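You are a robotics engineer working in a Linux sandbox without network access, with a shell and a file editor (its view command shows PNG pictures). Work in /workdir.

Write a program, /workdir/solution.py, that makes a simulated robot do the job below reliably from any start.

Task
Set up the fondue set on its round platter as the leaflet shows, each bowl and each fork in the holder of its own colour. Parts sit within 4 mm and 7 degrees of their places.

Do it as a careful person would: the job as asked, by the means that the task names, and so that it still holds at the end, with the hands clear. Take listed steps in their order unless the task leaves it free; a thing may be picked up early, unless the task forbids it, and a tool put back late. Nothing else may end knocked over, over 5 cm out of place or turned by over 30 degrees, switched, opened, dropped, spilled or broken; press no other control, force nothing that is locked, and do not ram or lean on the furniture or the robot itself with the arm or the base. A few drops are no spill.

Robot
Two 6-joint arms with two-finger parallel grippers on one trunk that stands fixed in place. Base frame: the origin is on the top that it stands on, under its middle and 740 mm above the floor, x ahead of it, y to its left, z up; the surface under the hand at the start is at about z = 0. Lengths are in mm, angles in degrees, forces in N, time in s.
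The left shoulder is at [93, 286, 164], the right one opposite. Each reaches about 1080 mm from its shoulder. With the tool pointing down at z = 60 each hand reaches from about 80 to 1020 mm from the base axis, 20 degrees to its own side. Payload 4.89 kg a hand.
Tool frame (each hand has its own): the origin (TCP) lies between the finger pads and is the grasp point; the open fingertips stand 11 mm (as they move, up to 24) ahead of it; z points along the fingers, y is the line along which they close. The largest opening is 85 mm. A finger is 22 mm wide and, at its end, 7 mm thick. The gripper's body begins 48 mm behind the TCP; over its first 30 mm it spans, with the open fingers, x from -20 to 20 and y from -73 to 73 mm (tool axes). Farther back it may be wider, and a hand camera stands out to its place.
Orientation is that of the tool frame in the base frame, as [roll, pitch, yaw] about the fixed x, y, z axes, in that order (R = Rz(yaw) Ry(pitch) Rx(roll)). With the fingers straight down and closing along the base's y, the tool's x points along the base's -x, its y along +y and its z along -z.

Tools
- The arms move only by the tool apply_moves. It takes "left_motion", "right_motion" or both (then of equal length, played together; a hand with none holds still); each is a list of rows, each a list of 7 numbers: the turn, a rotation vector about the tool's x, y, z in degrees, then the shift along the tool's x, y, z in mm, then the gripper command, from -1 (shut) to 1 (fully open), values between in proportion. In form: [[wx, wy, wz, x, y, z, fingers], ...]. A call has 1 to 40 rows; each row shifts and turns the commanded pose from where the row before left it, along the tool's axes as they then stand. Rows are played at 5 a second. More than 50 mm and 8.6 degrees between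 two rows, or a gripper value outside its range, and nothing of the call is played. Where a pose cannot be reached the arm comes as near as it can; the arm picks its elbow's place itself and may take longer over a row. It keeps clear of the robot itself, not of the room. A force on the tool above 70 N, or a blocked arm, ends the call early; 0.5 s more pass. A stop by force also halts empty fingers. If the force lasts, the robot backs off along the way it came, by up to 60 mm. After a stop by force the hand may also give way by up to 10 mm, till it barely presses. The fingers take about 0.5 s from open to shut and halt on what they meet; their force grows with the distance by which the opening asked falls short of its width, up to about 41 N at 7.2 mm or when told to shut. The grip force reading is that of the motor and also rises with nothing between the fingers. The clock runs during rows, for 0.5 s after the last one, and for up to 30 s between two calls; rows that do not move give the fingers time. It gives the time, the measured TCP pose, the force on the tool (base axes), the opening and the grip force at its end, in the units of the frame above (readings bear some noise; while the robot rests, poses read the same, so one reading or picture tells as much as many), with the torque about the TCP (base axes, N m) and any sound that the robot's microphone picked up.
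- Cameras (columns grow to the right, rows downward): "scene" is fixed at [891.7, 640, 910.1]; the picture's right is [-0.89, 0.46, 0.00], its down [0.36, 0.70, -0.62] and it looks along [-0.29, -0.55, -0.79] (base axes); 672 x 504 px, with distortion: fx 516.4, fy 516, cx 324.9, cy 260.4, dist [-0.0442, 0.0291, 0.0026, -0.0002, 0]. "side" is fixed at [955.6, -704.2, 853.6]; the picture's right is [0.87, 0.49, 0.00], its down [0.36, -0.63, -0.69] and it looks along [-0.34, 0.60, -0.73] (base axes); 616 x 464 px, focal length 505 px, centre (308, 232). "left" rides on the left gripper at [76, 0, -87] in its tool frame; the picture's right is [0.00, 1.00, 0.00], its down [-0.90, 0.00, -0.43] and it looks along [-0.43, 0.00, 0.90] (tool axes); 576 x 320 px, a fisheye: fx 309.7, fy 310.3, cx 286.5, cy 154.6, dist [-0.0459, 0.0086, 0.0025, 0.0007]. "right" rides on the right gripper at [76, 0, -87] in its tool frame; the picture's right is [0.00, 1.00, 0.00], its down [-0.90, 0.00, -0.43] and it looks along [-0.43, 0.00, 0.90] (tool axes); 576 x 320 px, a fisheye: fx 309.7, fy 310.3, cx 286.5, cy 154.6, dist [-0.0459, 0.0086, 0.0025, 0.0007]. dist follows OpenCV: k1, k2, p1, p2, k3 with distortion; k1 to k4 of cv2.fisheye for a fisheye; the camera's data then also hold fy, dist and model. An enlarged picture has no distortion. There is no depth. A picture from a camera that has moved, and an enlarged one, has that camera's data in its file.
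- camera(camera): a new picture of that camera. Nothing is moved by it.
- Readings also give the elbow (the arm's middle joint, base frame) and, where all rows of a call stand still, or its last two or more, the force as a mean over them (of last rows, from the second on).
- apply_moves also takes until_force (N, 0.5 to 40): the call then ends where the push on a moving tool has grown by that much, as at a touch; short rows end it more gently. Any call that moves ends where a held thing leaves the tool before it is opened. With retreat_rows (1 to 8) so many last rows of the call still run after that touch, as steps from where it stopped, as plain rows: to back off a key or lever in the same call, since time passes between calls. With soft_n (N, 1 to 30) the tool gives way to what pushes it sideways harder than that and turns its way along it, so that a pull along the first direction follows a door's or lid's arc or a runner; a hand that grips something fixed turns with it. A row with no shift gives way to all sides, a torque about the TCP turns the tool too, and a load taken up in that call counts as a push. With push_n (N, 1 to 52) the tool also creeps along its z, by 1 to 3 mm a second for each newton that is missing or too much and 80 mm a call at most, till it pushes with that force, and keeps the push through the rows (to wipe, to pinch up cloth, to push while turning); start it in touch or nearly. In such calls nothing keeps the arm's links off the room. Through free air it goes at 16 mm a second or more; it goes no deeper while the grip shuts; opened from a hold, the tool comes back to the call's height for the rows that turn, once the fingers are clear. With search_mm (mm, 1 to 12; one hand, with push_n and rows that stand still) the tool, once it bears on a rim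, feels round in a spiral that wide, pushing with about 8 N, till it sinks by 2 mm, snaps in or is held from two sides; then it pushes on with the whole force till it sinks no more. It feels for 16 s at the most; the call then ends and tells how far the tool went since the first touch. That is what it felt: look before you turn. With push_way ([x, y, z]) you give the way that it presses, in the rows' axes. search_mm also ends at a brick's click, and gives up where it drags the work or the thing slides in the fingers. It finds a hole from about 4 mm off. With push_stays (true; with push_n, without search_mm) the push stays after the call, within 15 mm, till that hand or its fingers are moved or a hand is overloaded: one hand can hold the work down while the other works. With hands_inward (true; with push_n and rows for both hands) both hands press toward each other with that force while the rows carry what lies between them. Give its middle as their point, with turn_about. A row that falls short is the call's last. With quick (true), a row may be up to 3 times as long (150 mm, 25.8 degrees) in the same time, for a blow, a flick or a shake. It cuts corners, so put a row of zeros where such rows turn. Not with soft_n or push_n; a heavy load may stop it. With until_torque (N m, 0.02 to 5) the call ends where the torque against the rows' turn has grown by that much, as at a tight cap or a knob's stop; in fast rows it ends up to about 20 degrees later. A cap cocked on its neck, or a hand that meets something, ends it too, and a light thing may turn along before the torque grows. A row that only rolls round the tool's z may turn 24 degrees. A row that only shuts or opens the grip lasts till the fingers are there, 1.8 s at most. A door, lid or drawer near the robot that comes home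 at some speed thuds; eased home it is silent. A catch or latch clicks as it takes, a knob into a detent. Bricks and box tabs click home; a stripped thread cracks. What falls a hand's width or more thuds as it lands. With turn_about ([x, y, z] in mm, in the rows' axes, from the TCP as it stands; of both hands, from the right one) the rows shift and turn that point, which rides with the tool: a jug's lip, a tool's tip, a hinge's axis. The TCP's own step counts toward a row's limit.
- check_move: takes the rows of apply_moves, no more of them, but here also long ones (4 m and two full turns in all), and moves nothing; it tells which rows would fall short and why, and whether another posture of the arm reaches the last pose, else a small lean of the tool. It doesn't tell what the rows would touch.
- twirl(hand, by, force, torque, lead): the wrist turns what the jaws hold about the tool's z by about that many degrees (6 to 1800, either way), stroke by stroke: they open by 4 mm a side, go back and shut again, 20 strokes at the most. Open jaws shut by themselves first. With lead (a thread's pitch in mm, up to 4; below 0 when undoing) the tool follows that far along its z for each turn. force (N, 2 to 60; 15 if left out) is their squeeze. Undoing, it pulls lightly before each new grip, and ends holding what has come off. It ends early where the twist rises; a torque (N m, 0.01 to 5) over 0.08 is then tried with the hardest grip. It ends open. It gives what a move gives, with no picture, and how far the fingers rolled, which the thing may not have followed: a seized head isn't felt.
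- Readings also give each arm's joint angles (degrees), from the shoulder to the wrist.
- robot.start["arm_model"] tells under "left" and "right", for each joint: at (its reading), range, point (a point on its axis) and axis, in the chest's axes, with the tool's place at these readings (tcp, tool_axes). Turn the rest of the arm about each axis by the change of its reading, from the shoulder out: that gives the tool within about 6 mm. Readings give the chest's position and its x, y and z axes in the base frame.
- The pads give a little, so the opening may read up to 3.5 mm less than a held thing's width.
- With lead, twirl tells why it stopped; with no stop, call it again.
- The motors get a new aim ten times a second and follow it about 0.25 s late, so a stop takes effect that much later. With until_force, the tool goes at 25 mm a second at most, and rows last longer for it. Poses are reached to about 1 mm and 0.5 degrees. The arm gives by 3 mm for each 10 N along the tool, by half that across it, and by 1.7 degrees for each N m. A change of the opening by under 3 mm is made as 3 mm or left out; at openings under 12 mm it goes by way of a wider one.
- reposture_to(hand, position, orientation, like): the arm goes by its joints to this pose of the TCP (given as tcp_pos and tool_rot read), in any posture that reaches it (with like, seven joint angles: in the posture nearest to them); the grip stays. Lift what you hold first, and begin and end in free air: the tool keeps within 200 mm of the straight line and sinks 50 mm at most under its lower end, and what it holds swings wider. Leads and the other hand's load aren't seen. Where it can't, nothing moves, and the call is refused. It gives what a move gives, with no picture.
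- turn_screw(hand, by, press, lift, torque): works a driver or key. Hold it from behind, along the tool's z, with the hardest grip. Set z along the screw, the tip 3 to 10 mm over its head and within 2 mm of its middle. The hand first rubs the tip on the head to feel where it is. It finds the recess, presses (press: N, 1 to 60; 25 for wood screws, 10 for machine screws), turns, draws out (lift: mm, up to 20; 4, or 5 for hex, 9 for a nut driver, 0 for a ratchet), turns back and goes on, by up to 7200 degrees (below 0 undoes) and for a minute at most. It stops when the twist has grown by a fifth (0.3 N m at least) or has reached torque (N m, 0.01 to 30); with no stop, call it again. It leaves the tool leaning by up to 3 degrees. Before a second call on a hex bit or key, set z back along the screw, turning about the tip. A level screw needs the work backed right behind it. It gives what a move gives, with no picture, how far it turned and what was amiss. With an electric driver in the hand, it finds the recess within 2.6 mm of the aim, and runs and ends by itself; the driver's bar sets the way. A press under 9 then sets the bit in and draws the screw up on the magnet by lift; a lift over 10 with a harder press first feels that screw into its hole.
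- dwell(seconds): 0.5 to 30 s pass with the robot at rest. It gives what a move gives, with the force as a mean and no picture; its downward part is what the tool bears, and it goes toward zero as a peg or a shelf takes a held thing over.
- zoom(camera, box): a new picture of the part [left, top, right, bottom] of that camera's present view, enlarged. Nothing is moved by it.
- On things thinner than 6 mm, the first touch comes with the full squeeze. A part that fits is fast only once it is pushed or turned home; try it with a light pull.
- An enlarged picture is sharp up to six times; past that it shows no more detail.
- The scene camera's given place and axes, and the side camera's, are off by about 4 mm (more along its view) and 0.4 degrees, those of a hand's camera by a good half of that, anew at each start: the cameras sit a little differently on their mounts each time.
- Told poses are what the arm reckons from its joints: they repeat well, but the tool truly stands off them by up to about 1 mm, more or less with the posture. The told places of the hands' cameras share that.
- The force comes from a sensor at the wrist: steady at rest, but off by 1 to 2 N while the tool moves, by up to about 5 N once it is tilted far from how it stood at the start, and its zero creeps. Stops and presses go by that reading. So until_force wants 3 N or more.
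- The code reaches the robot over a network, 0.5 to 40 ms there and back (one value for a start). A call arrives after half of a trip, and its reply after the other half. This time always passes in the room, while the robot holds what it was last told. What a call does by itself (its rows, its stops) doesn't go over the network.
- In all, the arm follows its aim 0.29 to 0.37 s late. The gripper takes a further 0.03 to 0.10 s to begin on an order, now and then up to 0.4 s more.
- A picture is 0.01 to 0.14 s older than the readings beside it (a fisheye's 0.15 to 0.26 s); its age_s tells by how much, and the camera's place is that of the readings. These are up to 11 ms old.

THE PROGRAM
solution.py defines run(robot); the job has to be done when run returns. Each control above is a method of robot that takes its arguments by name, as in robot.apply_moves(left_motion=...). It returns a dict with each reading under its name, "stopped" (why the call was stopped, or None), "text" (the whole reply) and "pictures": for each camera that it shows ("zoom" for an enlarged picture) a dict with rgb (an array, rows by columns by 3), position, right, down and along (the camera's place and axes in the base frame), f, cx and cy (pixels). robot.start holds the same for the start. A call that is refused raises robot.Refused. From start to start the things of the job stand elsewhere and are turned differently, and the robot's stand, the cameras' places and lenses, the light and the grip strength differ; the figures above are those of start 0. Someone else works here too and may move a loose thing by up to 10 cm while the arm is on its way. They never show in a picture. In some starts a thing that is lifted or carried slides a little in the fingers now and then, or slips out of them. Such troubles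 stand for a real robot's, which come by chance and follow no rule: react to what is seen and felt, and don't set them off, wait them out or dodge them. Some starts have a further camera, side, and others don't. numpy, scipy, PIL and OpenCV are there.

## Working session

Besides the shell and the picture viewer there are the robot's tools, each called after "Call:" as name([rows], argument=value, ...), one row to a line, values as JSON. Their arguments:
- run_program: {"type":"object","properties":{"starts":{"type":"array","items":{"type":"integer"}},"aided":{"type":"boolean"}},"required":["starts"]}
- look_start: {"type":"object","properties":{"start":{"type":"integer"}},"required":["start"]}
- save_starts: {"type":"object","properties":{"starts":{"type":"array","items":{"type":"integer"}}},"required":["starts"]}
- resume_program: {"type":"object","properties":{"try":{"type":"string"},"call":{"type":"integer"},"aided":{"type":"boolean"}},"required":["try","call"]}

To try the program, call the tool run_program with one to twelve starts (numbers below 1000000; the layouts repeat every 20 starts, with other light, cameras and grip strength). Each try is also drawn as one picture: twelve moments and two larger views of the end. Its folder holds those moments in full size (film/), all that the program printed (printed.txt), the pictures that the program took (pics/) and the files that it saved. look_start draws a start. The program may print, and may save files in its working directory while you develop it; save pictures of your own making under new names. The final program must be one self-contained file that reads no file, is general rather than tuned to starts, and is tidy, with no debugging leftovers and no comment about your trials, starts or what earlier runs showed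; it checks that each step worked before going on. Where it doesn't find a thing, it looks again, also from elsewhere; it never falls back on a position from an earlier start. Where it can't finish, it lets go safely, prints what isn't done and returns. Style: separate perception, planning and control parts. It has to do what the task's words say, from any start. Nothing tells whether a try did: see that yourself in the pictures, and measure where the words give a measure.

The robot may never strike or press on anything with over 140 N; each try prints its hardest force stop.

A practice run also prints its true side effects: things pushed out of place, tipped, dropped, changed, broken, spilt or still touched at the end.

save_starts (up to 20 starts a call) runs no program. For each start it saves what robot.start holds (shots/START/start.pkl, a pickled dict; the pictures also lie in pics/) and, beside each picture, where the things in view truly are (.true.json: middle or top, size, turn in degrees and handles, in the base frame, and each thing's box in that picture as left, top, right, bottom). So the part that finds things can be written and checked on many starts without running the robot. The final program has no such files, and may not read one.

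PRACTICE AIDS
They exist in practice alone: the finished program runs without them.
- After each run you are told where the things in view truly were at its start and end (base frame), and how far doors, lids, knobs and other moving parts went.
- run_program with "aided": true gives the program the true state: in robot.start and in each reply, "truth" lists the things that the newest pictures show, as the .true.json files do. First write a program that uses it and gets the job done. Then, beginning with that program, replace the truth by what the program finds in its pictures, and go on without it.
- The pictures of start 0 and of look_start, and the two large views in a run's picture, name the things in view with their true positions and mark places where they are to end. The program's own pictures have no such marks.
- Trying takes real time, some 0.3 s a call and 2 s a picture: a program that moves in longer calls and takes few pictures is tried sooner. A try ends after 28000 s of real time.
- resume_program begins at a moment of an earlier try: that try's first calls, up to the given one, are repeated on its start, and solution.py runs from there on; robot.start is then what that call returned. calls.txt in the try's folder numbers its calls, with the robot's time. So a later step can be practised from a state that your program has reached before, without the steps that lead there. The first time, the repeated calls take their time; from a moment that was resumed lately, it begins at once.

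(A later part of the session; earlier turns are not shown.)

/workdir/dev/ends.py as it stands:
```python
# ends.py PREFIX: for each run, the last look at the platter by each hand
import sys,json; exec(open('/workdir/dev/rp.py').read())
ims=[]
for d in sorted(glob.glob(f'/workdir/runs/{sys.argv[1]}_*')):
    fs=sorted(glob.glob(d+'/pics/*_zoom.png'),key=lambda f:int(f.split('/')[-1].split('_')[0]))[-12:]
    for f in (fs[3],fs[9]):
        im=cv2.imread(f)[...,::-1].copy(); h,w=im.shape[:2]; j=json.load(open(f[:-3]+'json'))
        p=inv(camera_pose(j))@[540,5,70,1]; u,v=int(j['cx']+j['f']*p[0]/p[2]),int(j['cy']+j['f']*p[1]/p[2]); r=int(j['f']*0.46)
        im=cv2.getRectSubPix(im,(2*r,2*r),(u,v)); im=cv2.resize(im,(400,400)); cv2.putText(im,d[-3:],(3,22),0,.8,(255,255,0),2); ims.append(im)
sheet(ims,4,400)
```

View /workdir/v/a.png

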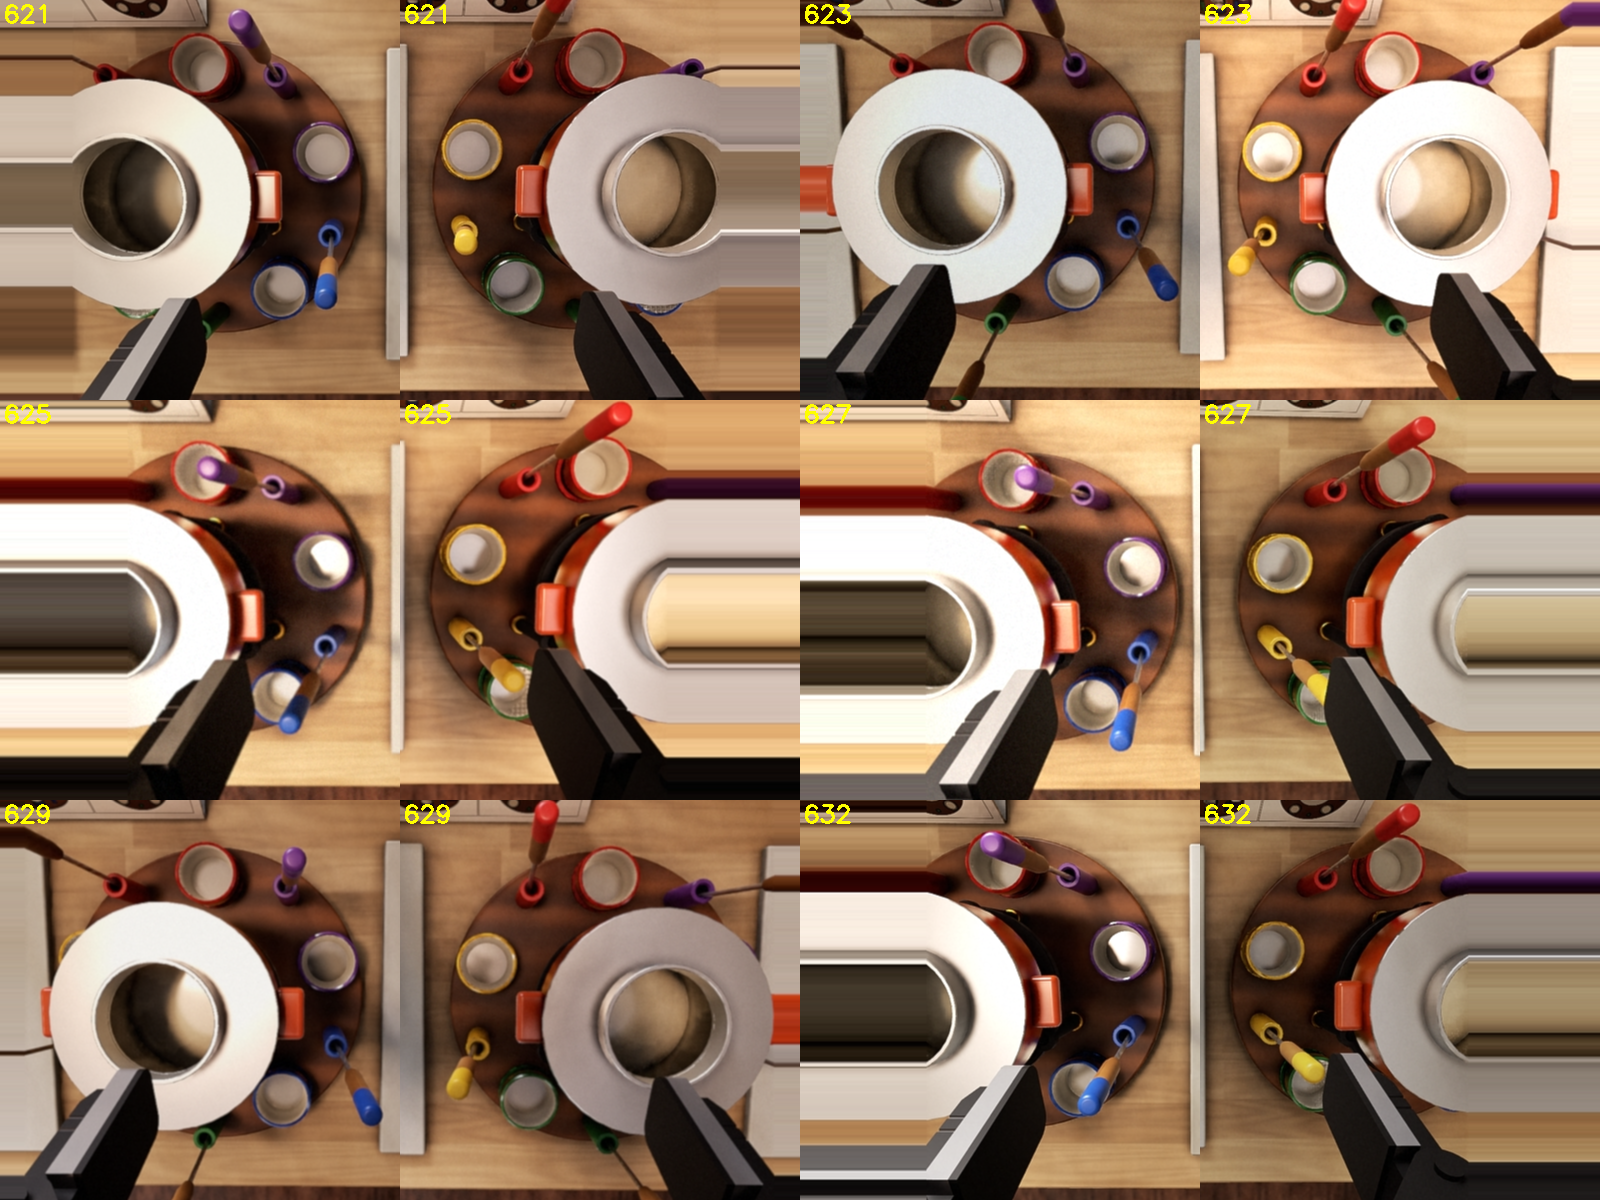

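Call:
run_program(starts=[634,636,638,640,642,644])

```text
start 634: the program ran to its end; ended at 1147 s after 562 calls; force stops 0; side effects: none; picture: runs/064_start634/film.png
truly, at the start (base frame, mm): fondue platter middle [573.0, 8.0, 41.0], turned 88.0 degrees; burner cup middle [423.0, -208.0, 29.0], turned 90.0 degrees; fuel gel tin middle [510.0, -205.0, 23.0], turned 90.0 degrees; burner crown middle [729.0, -386.0, 15.0], turned -104.0 degrees; trivet leg middle [680.0, 292.0, 59.0], turned 90.0 degrees; trivet leg middle [680.0, 338.0, 59.0], turned 90.0 degrees; trivet leg middle [680.0, 384.0, 59.0], turned 90.0 degrees; trivet ring middle [633.0, -255.0, 17.0], turned 90.0 degrees; fondue pan middle [475.0, -365.0, 48.0], turned 135.0 degrees; splash guard middle [465.0, 355.0, 25.0], turned 90.0 degrees; sauce bowl middle [507.0, 214.0, 30.0], turned 90.0 degrees; fondue fork middle [629.0, 442.0, 119.0], turned 90.0 degrees; sauce bowl middle [585.0, 379.0, 30.0], turned 103.0 degrees; fondue fork middle [553.0, 442.0, 119.0], turned 90.0 degrees; sauce bowl middle [680.0, 214.0, 30.0], turned 90.0 degrees; fondue fork middle [705.0, 442.0, 119.0], turned 90.0 degrees
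truly, at the end (base frame, mm): fondue platter middle [573.0, 8.0, 41.0], turned 88.0 degrees; burner cup middle [573.0, 9.0, 39.0], turned 119.0 degrees; fuel gel tin middle [572.0, 9.0, 37.0], turned 112.0 degrees; burner crown middle [573.0, 8.0, 58.0], turned -66.0 degrees; trivet leg middle [504.0, 11.0, 69.0], turned 103.0 degrees; trivet leg middle [604.0, -52.0, 69.0], turned -17.0 degrees; trivet leg middle [609.0, 66.0, 69.0], turned -77.0 degrees; trivet ring middle [571.0, 8.0, 109.0], turned 87.0 degrees; fondue pan middle [573.0, 7.0, 144.0], turned -92.0 degrees; splash guard middle [572.0, 6.0, 186.0], turned 59.0 degrees; sauce bowl middle [454.0, 13.0, 40.0], turned 117.0 degrees; fondue fork middle [463.0, -65.0, 130.0], turned 34.0 degrees; sauce bowl middle [531.0, -103.0, 40.0], turned 128.0 degrees; fondue fork middle [610.0, -118.0, 130.0], turned -30.0 degrees; sauce bowl middle [665.0, -65.0, 40.0], turned 67.0 degrees; fondue fork middle [703.0, 8.0, 130.0], turned 57.0 degrees
yellow fork: it does not sit in its place
The fondue set is complete.

start 636: the program ran to its end; ended at 1129 s after 547 calls; force stops 0; side effects: none; picture: runs/064_start636/film.png
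truly, at the start (base frame, mm): fondue platter middle [530.0, 5.0, 41.0], turned 90.0 degrees; burner cup middle [426.0, -216.0, 29.0], turned 92.0 degrees; fuel gel tin middle [513.0, -211.0, 23.0], turned 92.0 degrees; burner crown middle [695.0, -399.0, 20.0], turned -125.0 degrees; trivet leg middle [681.0, 299.0, 59.0], turned 91.0 degrees; trivet leg middle [680.0, 345.0, 59.0], turned 91.0 degrees; trivet leg middle [680.0, 391.0, 59.0], turned 91.0 degrees; trivet ring middle [638.0, -257.0, 17.0], turned 92.0 degrees; fondue pan middle [483.0, -372.0, 48.0], turned 137.0 degrees; splash guard middle [465.0, 359.0, 25.0], turned 91.0 degrees; sauce bowl middle [509.0, 219.0, 30.0], turned 91.0 degrees; fondue fork middle [627.0, 448.0, 119.0], turned 91.0 degrees; sauce bowl middle [629.0, 388.0, 30.0], turned 88.0 degrees; fondue fork middle [551.0, 447.0, 119.0], turned 91.0 degrees; sauce bowl middle [682.0, 221.0, 30.0], turned 91.0 degrees; fondue fork middle [703.0, 449.0, 119.0], turned 91.0 degrees
truly, at the end (base frame, mm): fondue platter middle [530.0, 5.0, 41.0], turned 90.0 degrees; burner cup middle [530.0, 5.0, 39.0], turned 91.0 degrees; fuel gel tin middle [531.0, 5.0, 37.0], turned 104.0 degrees; burner crown middle [531.0, 6.0, 58.0], turned -80.0 degrees; trivet leg middle [462.0, 5.0, 69.0], turned 106.0 degrees; trivet leg middle [564.0, -54.0, 69.0], turned -14.0 degrees; trivet leg middle [564.0, 64.0, 69.0], turned -119.0 degrees; trivet ring middle [528.0, 5.0, 109.0], turned 90.0 degrees; fondue pan middle [530.0, 5.0, 144.0], turned -90.0 degrees; splash guard middle [530.0, 5.0, 186.0], turned 59.0 degrees; sauce bowl middle [412.0, 5.0, 40.0], turned -59.0 degrees; fondue fork middle [420.0, -74.0, 129.0], turned 37.0 degrees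; sauce bowl middle [494.0, -107.0, 40.0], turned 100.0 degrees; fondue fork middle [566.0, -120.0, 130.0], turned 48.0 degrees; sauce bowl middle [625.0, -64.0, 40.0], turned 70.0 degrees; fondue fork middle [660.0, 12.0, 129.0], turned 61.0 degrees
trivet: it does not sit in its place
The fondue set is complete.

start 638: the program ran to its end; ended at 1005 s after 492 calls; force stops 0; side effects: none; picture: runs/064_start638/film.png
truly, at the start (base frame, mm): fondue platter middle [530.0, 5.0, 41.0], turned 90.0 degrees; burner cup middle [423.0, -208.0, 29.0], turned 90.0 degrees; fuel gel tin middle [510.0, -205.0, 23.0], turned 90.0 degrees; burner crown middle [692.0, -427.0, 20.0], turned -148.0 degrees; trivet leg middle [675.0, 306.0, 59.0], turned 92.0 degrees; trivet leg middle [673.0, 352.0, 59.0], turned 92.0 degrees; trivet leg middle [671.0, 398.0, 59.0], turned 92.0 degrees; trivet ring middle [633.0, -255.0, 17.0], turned 90.0 degrees; fondue pan middle [474.0, -447.0, 48.0], turned 99.0 degrees; splash guard middle [457.0, 360.0, 25.0], turned 92.0 degrees; sauce bowl middle [505.0, 221.0, 30.0], turned 92.0 degrees; fondue fork middle [617.0, 454.0, 119.0], turned 92.0 degrees; sauce bowl middle [591.0, 316.0, 30.0], turned 92.0 degrees; fondue fork middle [541.0, 451.0, 119.0], turned 92.0 degrees; sauce bowl middle [678.0, 228.0, 30.0], turned 92.0 degrees; fondue fork middle [693.0, 457.0, 119.0], turned 92.0 degrees
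truly, at the end (base frame, mm): fondue platter middle [530.0, 5.0, 41.0], turned 90.0 degrees; burner cup middle [529.0, 4.0, 39.0], turned 120.0 degrees; fuel gel tin middle [530.0, 5.0, 37.0], turned 101.0 degrees; burner crown middle [530.0, 4.0, 58.0], turned -98.0 degrees; trivet leg middle [462.0, 5.0, 69.0], turned 107.0 degrees; trivet leg middle [564.0, -54.0, 69.0], turned -13.0 degrees; trivet leg middle [564.0, 64.0, 69.0], turned -72.0 degrees; trivet ring middle [528.0, 5.0, 109.0], turned 90.0 degrees; fondue pan middle [530.0, 5.0, 144.0], turned 91.0 degrees; splash guard middle [530.0, 5.0, 186.0], turned 60.0 degrees; sauce bowl middle [412.0, 5.0, 40.0], turned -58.0 degrees; fondue fork middle [423.0, -73.0, 130.0], turned 39.0 degrees; sauce bowl middle [494.0, -107.0, 40.0], turned 30.0 degrees; fondue fork middle [565.0, -120.0, 130.0], turned 51.0 degrees; sauce bowl middle [626.0, -64.0, 40.0], turned 72.0 degrees; fondue fork middle [660.0, 13.0, 129.0], turned 63.0 degrees
The fondue set is complete.

start 640: the program ran to its end; ended at 1462 s after 702 calls; force stops 0; side effects: none; picture: runs/064_start640/film.png
truly, at the start (base frame, mm): fondue platter middle [537.0, 6.0, 41.0], turned 89.0 degrees; burner cup middle [423.0, -208.0, 29.0], turned 90.0 degrees; fuel gel tin middle [510.0, -205.0, 23.0], turned 90.0 degrees; burner crown middle [677.0, -428.0, 20.0], turned 150.0 degrees; trivet leg middle [680.0, 292.0, 59.0], turned 90.0 degrees; trivet leg middle [680.0, 338.0, 59.0], turned 90.0 degrees; trivet leg middle [680.0, 384.0, 59.0], turned 90.0 degrees; trivet ring middle [633.0, -255.0, 17.0], turned 90.0 degrees; fondue pan middle [475.0, -365.0, 48.0], turned 135.0 degrees; splash guard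 middle [465.0, 355.0, 25.0], turned 90.0 degrees; sauce bowl middle [507.0, 214.0, 30.0], turned 90.0 degrees; fondue fork middle [629.0, 442.0, 119.0], turned 90.0 degrees; sauce bowl middle [614.0, 351.0, 30.0], turned -41.0 degrees; fondue fork middle [553.0, 442.0, 119.0], turned 90.0 degrees; sauce bowl middle [680.0, 214.0, 30.0], turned 90.0 degrees; fondue fork middle [705.0, 442.0, 119.0], turned 90.0 degrees
truly, at the end (base frame, mm): fondue platter middle [537.0, 6.0, 41.0], turned 89.0 degrees; burner cup middle [537.0, 5.0, 39.0], turned 96.0 degrees; fuel gel tin middle [537.0, 5.0, 37.0], turned 108.0 degrees; burner crown middle [537.0, 5.0, 58.0], turned -172.0 degrees; trivet leg middle [469.0, 8.0, 69.0], turned 104.0 degrees; trivet leg middle [570.0, -53.0, 69.0], turned 89.0 degrees; trivet leg middle [572.0, 65.0, 69.0], turned -69.0 degrees; trivet ring middle [535.0, 6.0, 109.0], turned 89.0 degrees; fondue pan middle [537.0, 5.0, 144.0], turned -91.0 degrees; splash guard middle [536.0, 5.0, 186.0], turned 58.0 degrees; sauce bowl middle [419.0, 8.0, 40.0], turned -61.0 degrees; fondue fork middle [429.0, -70.0, 130.0], turned 35.0 degrees; sauce bowl middle [498.0, -106.0, 40.0], turned -120.0 degrees; fondue fork middle [569.0, -118.0, 130.0], turned 55.0 degrees; sauce bowl middle [632.0, -64.0, 40.0], turned 103.0 degrees; fondue fork middle [665.0, 10.0, 130.0], turned 59.0 degrees
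cup: the right hand fell short by 30 mm (stopped in row 19 (right hand): the held thing left the tool; the commanded pose is now the measured one)
crown: the right hand fell short by 1 mm (stopped in row 4 (right hand): the held thing left the tool; the commanded pose is now the measured one)
green bowl: the left hand fell short by 263 mm (stopped in row 5 (left hand): the held thing left the tool; the commanded pose is now the measured one)
blue bowl: the left hand fell short by 229 mm (stopped in row 5 (left hand): the held thing left the tool; the commanded pose is now the measured one)
blue bowl: it is no longer between the fingers
The fondue set is complete.

start 642: the program ran to its end; ended at 1055 s after 529 calls; force stops 0; side effects: none; picture: runs/064_start642/film.png
truly, at the start (base frame, mm): fondue platter middle [530.0, 5.0, 41.0], turned 90.0 degrees; burner cup middle [426.0, -217.0, 29.0], turned 91.0 degrees; fuel gel tin middle [513.0, -212.0, 23.0], turned 91.0 degrees; burner crown middle [695.0, -376.0, 20.0], turned -96.0 degrees; trivet leg middle [680.0, 292.0, 59.0], turned 90.0 degrees; trivet leg middle [680.0, 338.0, 59.0], turned 90.0 degrees; trivet leg middle [680.0, 384.0, 59.0], turned 90.0 degrees; trivet ring middle [637.0, -259.0, 17.0], turned 91.0 degrees; fondue pan middle [482.0, -373.0, 48.0], turned 136.0 degrees; splash guard middle [465.0, 355.0, 25.0], turned 90.0 degrees; sauce bowl middle [507.0, 214.0, 30.0], turned 90.0 degrees; fondue fork middle [629.0, 442.0, 119.0], turned 90.0 degrees; sauce bowl middle [593.0, 370.0, 30.0], turned -157.0 degrees; fondue fork middle [553.0, 442.0, 119.0], turned 90.0 degrees; sauce bowl middle [680.0, 214.0, 30.0], turned 90.0 degrees; fondue fork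 middle [705.0, 442.0, 119.0], turned 90.0 degrees
truly, at the end (base frame, mm): fondue platter middle [530.0, 5.0, 41.0], turned 90.0 degrees; burner cup middle [529.0, 5.0, 39.0], turned 121.0 degrees; fuel gel tin middle [530.0, 4.0, 37.0], turned 102.0 degrees; burner crown middle [529.0, 5.0, 58.0], turned -21.0 degrees; trivet leg middle [462.0, 5.0, 69.0], turned 105.0 degrees; trivet leg middle [564.0, -54.0, 69.0], turned -15.0 degrees; trivet leg middle [564.0, 64.0, 69.0], turned -75.0 degrees; trivet ring middle [528.0, 5.0, 109.0], turned 90.0 degrees; fondue pan middle [530.0, 5.0, 144.0], turned -90.0 degrees; splash guard middle [529.0, 4.0, 186.0], turned 59.0 degrees; sauce bowl middle [412.0, 5.0, 40.0], turned -60.0 degrees; fondue fork middle [421.0, -74.0, 129.0], turned 36.0 degrees; sauce bowl middle [494.0, -108.0, 40.0], turned -130.0 degrees; fondue fork middle [565.0, -120.0, 130.0], turned 48.0 degrees; sauce bowl middle [626.0, -64.0, 40.0], turned 70.0 degrees; fondue fork middle [659.0, 11.0, 130.0], turned 60.0 degrees
The fondue set is complete.

start 644: the program ran to its end; ended at 1899 s after 908 calls; force stops 0; side effects: none; picture: runs/064_start644/film.png
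truly, at the start (base frame, mm): fondue platter middle [530.0, 5.0, 41.0], turned 90.0 degrees; burner cup middle [423.0, -208.0, 29.0], turned 90.0 degrees; fuel gel tin middle [510.0, -205.0, 23.0], turned 90.0 degrees; burner crown middle [713.0, -415.0, 20.0], turned -41.0 degrees; trivet leg middle [680.0, 292.0, 59.0], turned 90.0 degrees; trivet leg middle [680.0, 338.0, 59.0], turned 90.0 degrees; trivet leg middle [680.0, 384.0, 59.0], turned 90.0 degrees; trivet ring middle [633.0, -255.0, 17.0], turned 90.0 degrees; fondue pan middle [475.0, -365.0, 48.0], turned 135.0 degrees; splash guard middle [439.0, 365.0, 25.0], turned -86.0 degrees; sauce bowl middle [507.0, 214.0, 30.0], turned 90.0 degrees; fondue fork middle [629.0, 442.0, 119.0], turned 90.0 degrees; sauce bowl middle [560.0, 316.0, 30.0], turned -84.0 degrees; fondue fork middle [553.0, 442.0, 119.0], turned 90.0 degrees; sauce bowl middle [680.0, 214.0, 30.0], turned 90.0 degrees; fondue fork middle [705.0, 442.0, 119.0], turned 90.0 degrees
truly, at the end (base frame, mm): fondue platter middle [530.0, 5.0, 41.0], turned 90.0 degrees; burner cup middle [529.0, 5.0, 39.0], turned 89.0 degrees; fuel gel tin middle [528.0, 4.0, 37.0], turned 106.0 degrees; burner crown middle [528.0, 5.0, 58.0], turned 44.0 degrees; trivet leg middle [462.0, 5.0, 69.0], turned 105.0 degrees; trivet leg middle [564.0, -54.0, 69.0], turned -15.0 degrees; trivet leg middle [564.0, 64.0, 69.0], turned -179.0 degrees; trivet ring middle [528.0, 5.0, 109.0], turned 90.0 degrees; fondue pan middle [530.0, 4.0, 144.0], turned -90.0 degrees; splash guard middle [529.0, 5.0, 186.0], turned -118.0 degrees; sauce bowl middle [413.0, 5.0, 40.0], turned 146.0 degrees; fondue fork middle [422.0, -65.0, 130.0], turned 133.0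 degrees; sauce bowl middle [493.0, -107.0, 40.0], turned -179.0 degrees; fondue fork middle [562.0, -121.0, 129.0], turned 49.0 degrees; sauce bowl middle [626.0, -65.0, 40.0], turned 70.0 degrees; fondue fork middle [660.0, 10.0, 130.0], turned 60.0 degrees
leg: the left hand fell short by 288 mm (stopped in row 7 (left hand): the held thing left the tool; the commanded pose is now the measured one)
leg: the left hand fell short by 406 mm (stopped in row 11 (left hand): the held thing left the tool; the commanded pose is now the measured one)
red fork: it does not sit in its place
blue fork: the left hand fell short by 155 mm (stopped in row 13 (left hand): the held thing left the tool; the commanded pose is now the measured one)
blue fork: it is no longer between the fingers
The fondue set is complete.
```

```bash
cd /workdir; cmp solution.py dev/final_v12.py && cmp solution.py runs/064_start644/solution.py && echo "solution.py is the tested file"; grep -n "open(\|trace(\|truth\|pickle\|imwrite\|sleep" solution.py | head; grep -c "left the tool" runs/06[34]_*/printed.txt | tr '\n' ' '; echo; cat runs/06[34]_*/printed.txt | sed 's/^[a-z ]*: //; s/the .* hand fell short.*left the tool.*/SLIP/' | sort | uniq -c; python3 dev/ends.py 064
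```

```text
solution.py is the tested file
runs/063_start621/printed.txt:1 runs/063_start623/printed.txt:0 runs/063_start625/printed.txt:0 runs/063_start627/printed.txt:0 runs/063_start629/printed.txt:0 runs/063_start632/printed.txt:0 runs/064_start634/printed.txt:0 runs/064_start636/printed.txt:0 runs/064_start638/printed.txt:0 runs/064_start640/printed.txt:4 runs/064_start642/printed.txt:0 runs/064_start644/printed.txt:3 
      8 SLIP
     12 The fondue set is complete.
      7 it does not sit in its place
      3 it is no longer between the fingers
      1 it is not where it was seen
      1 the fingers met something on the way down
```

View /workdir/v/a.png

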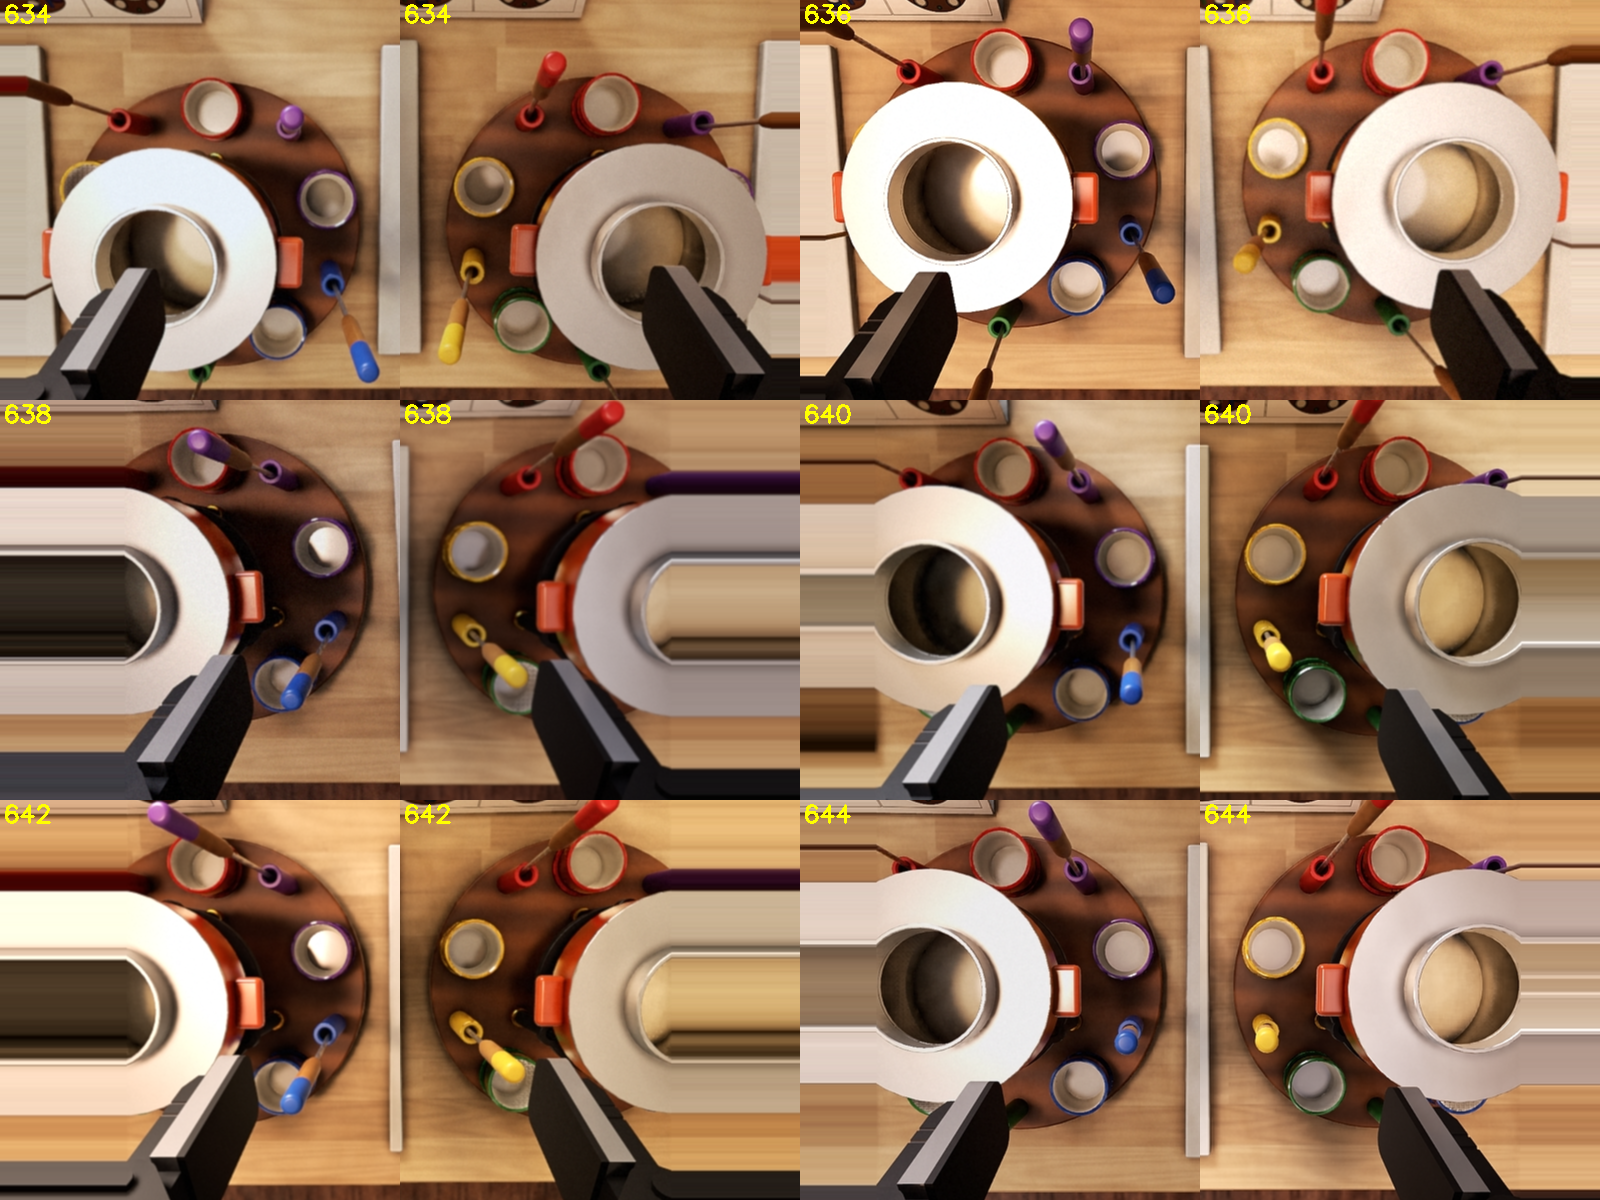

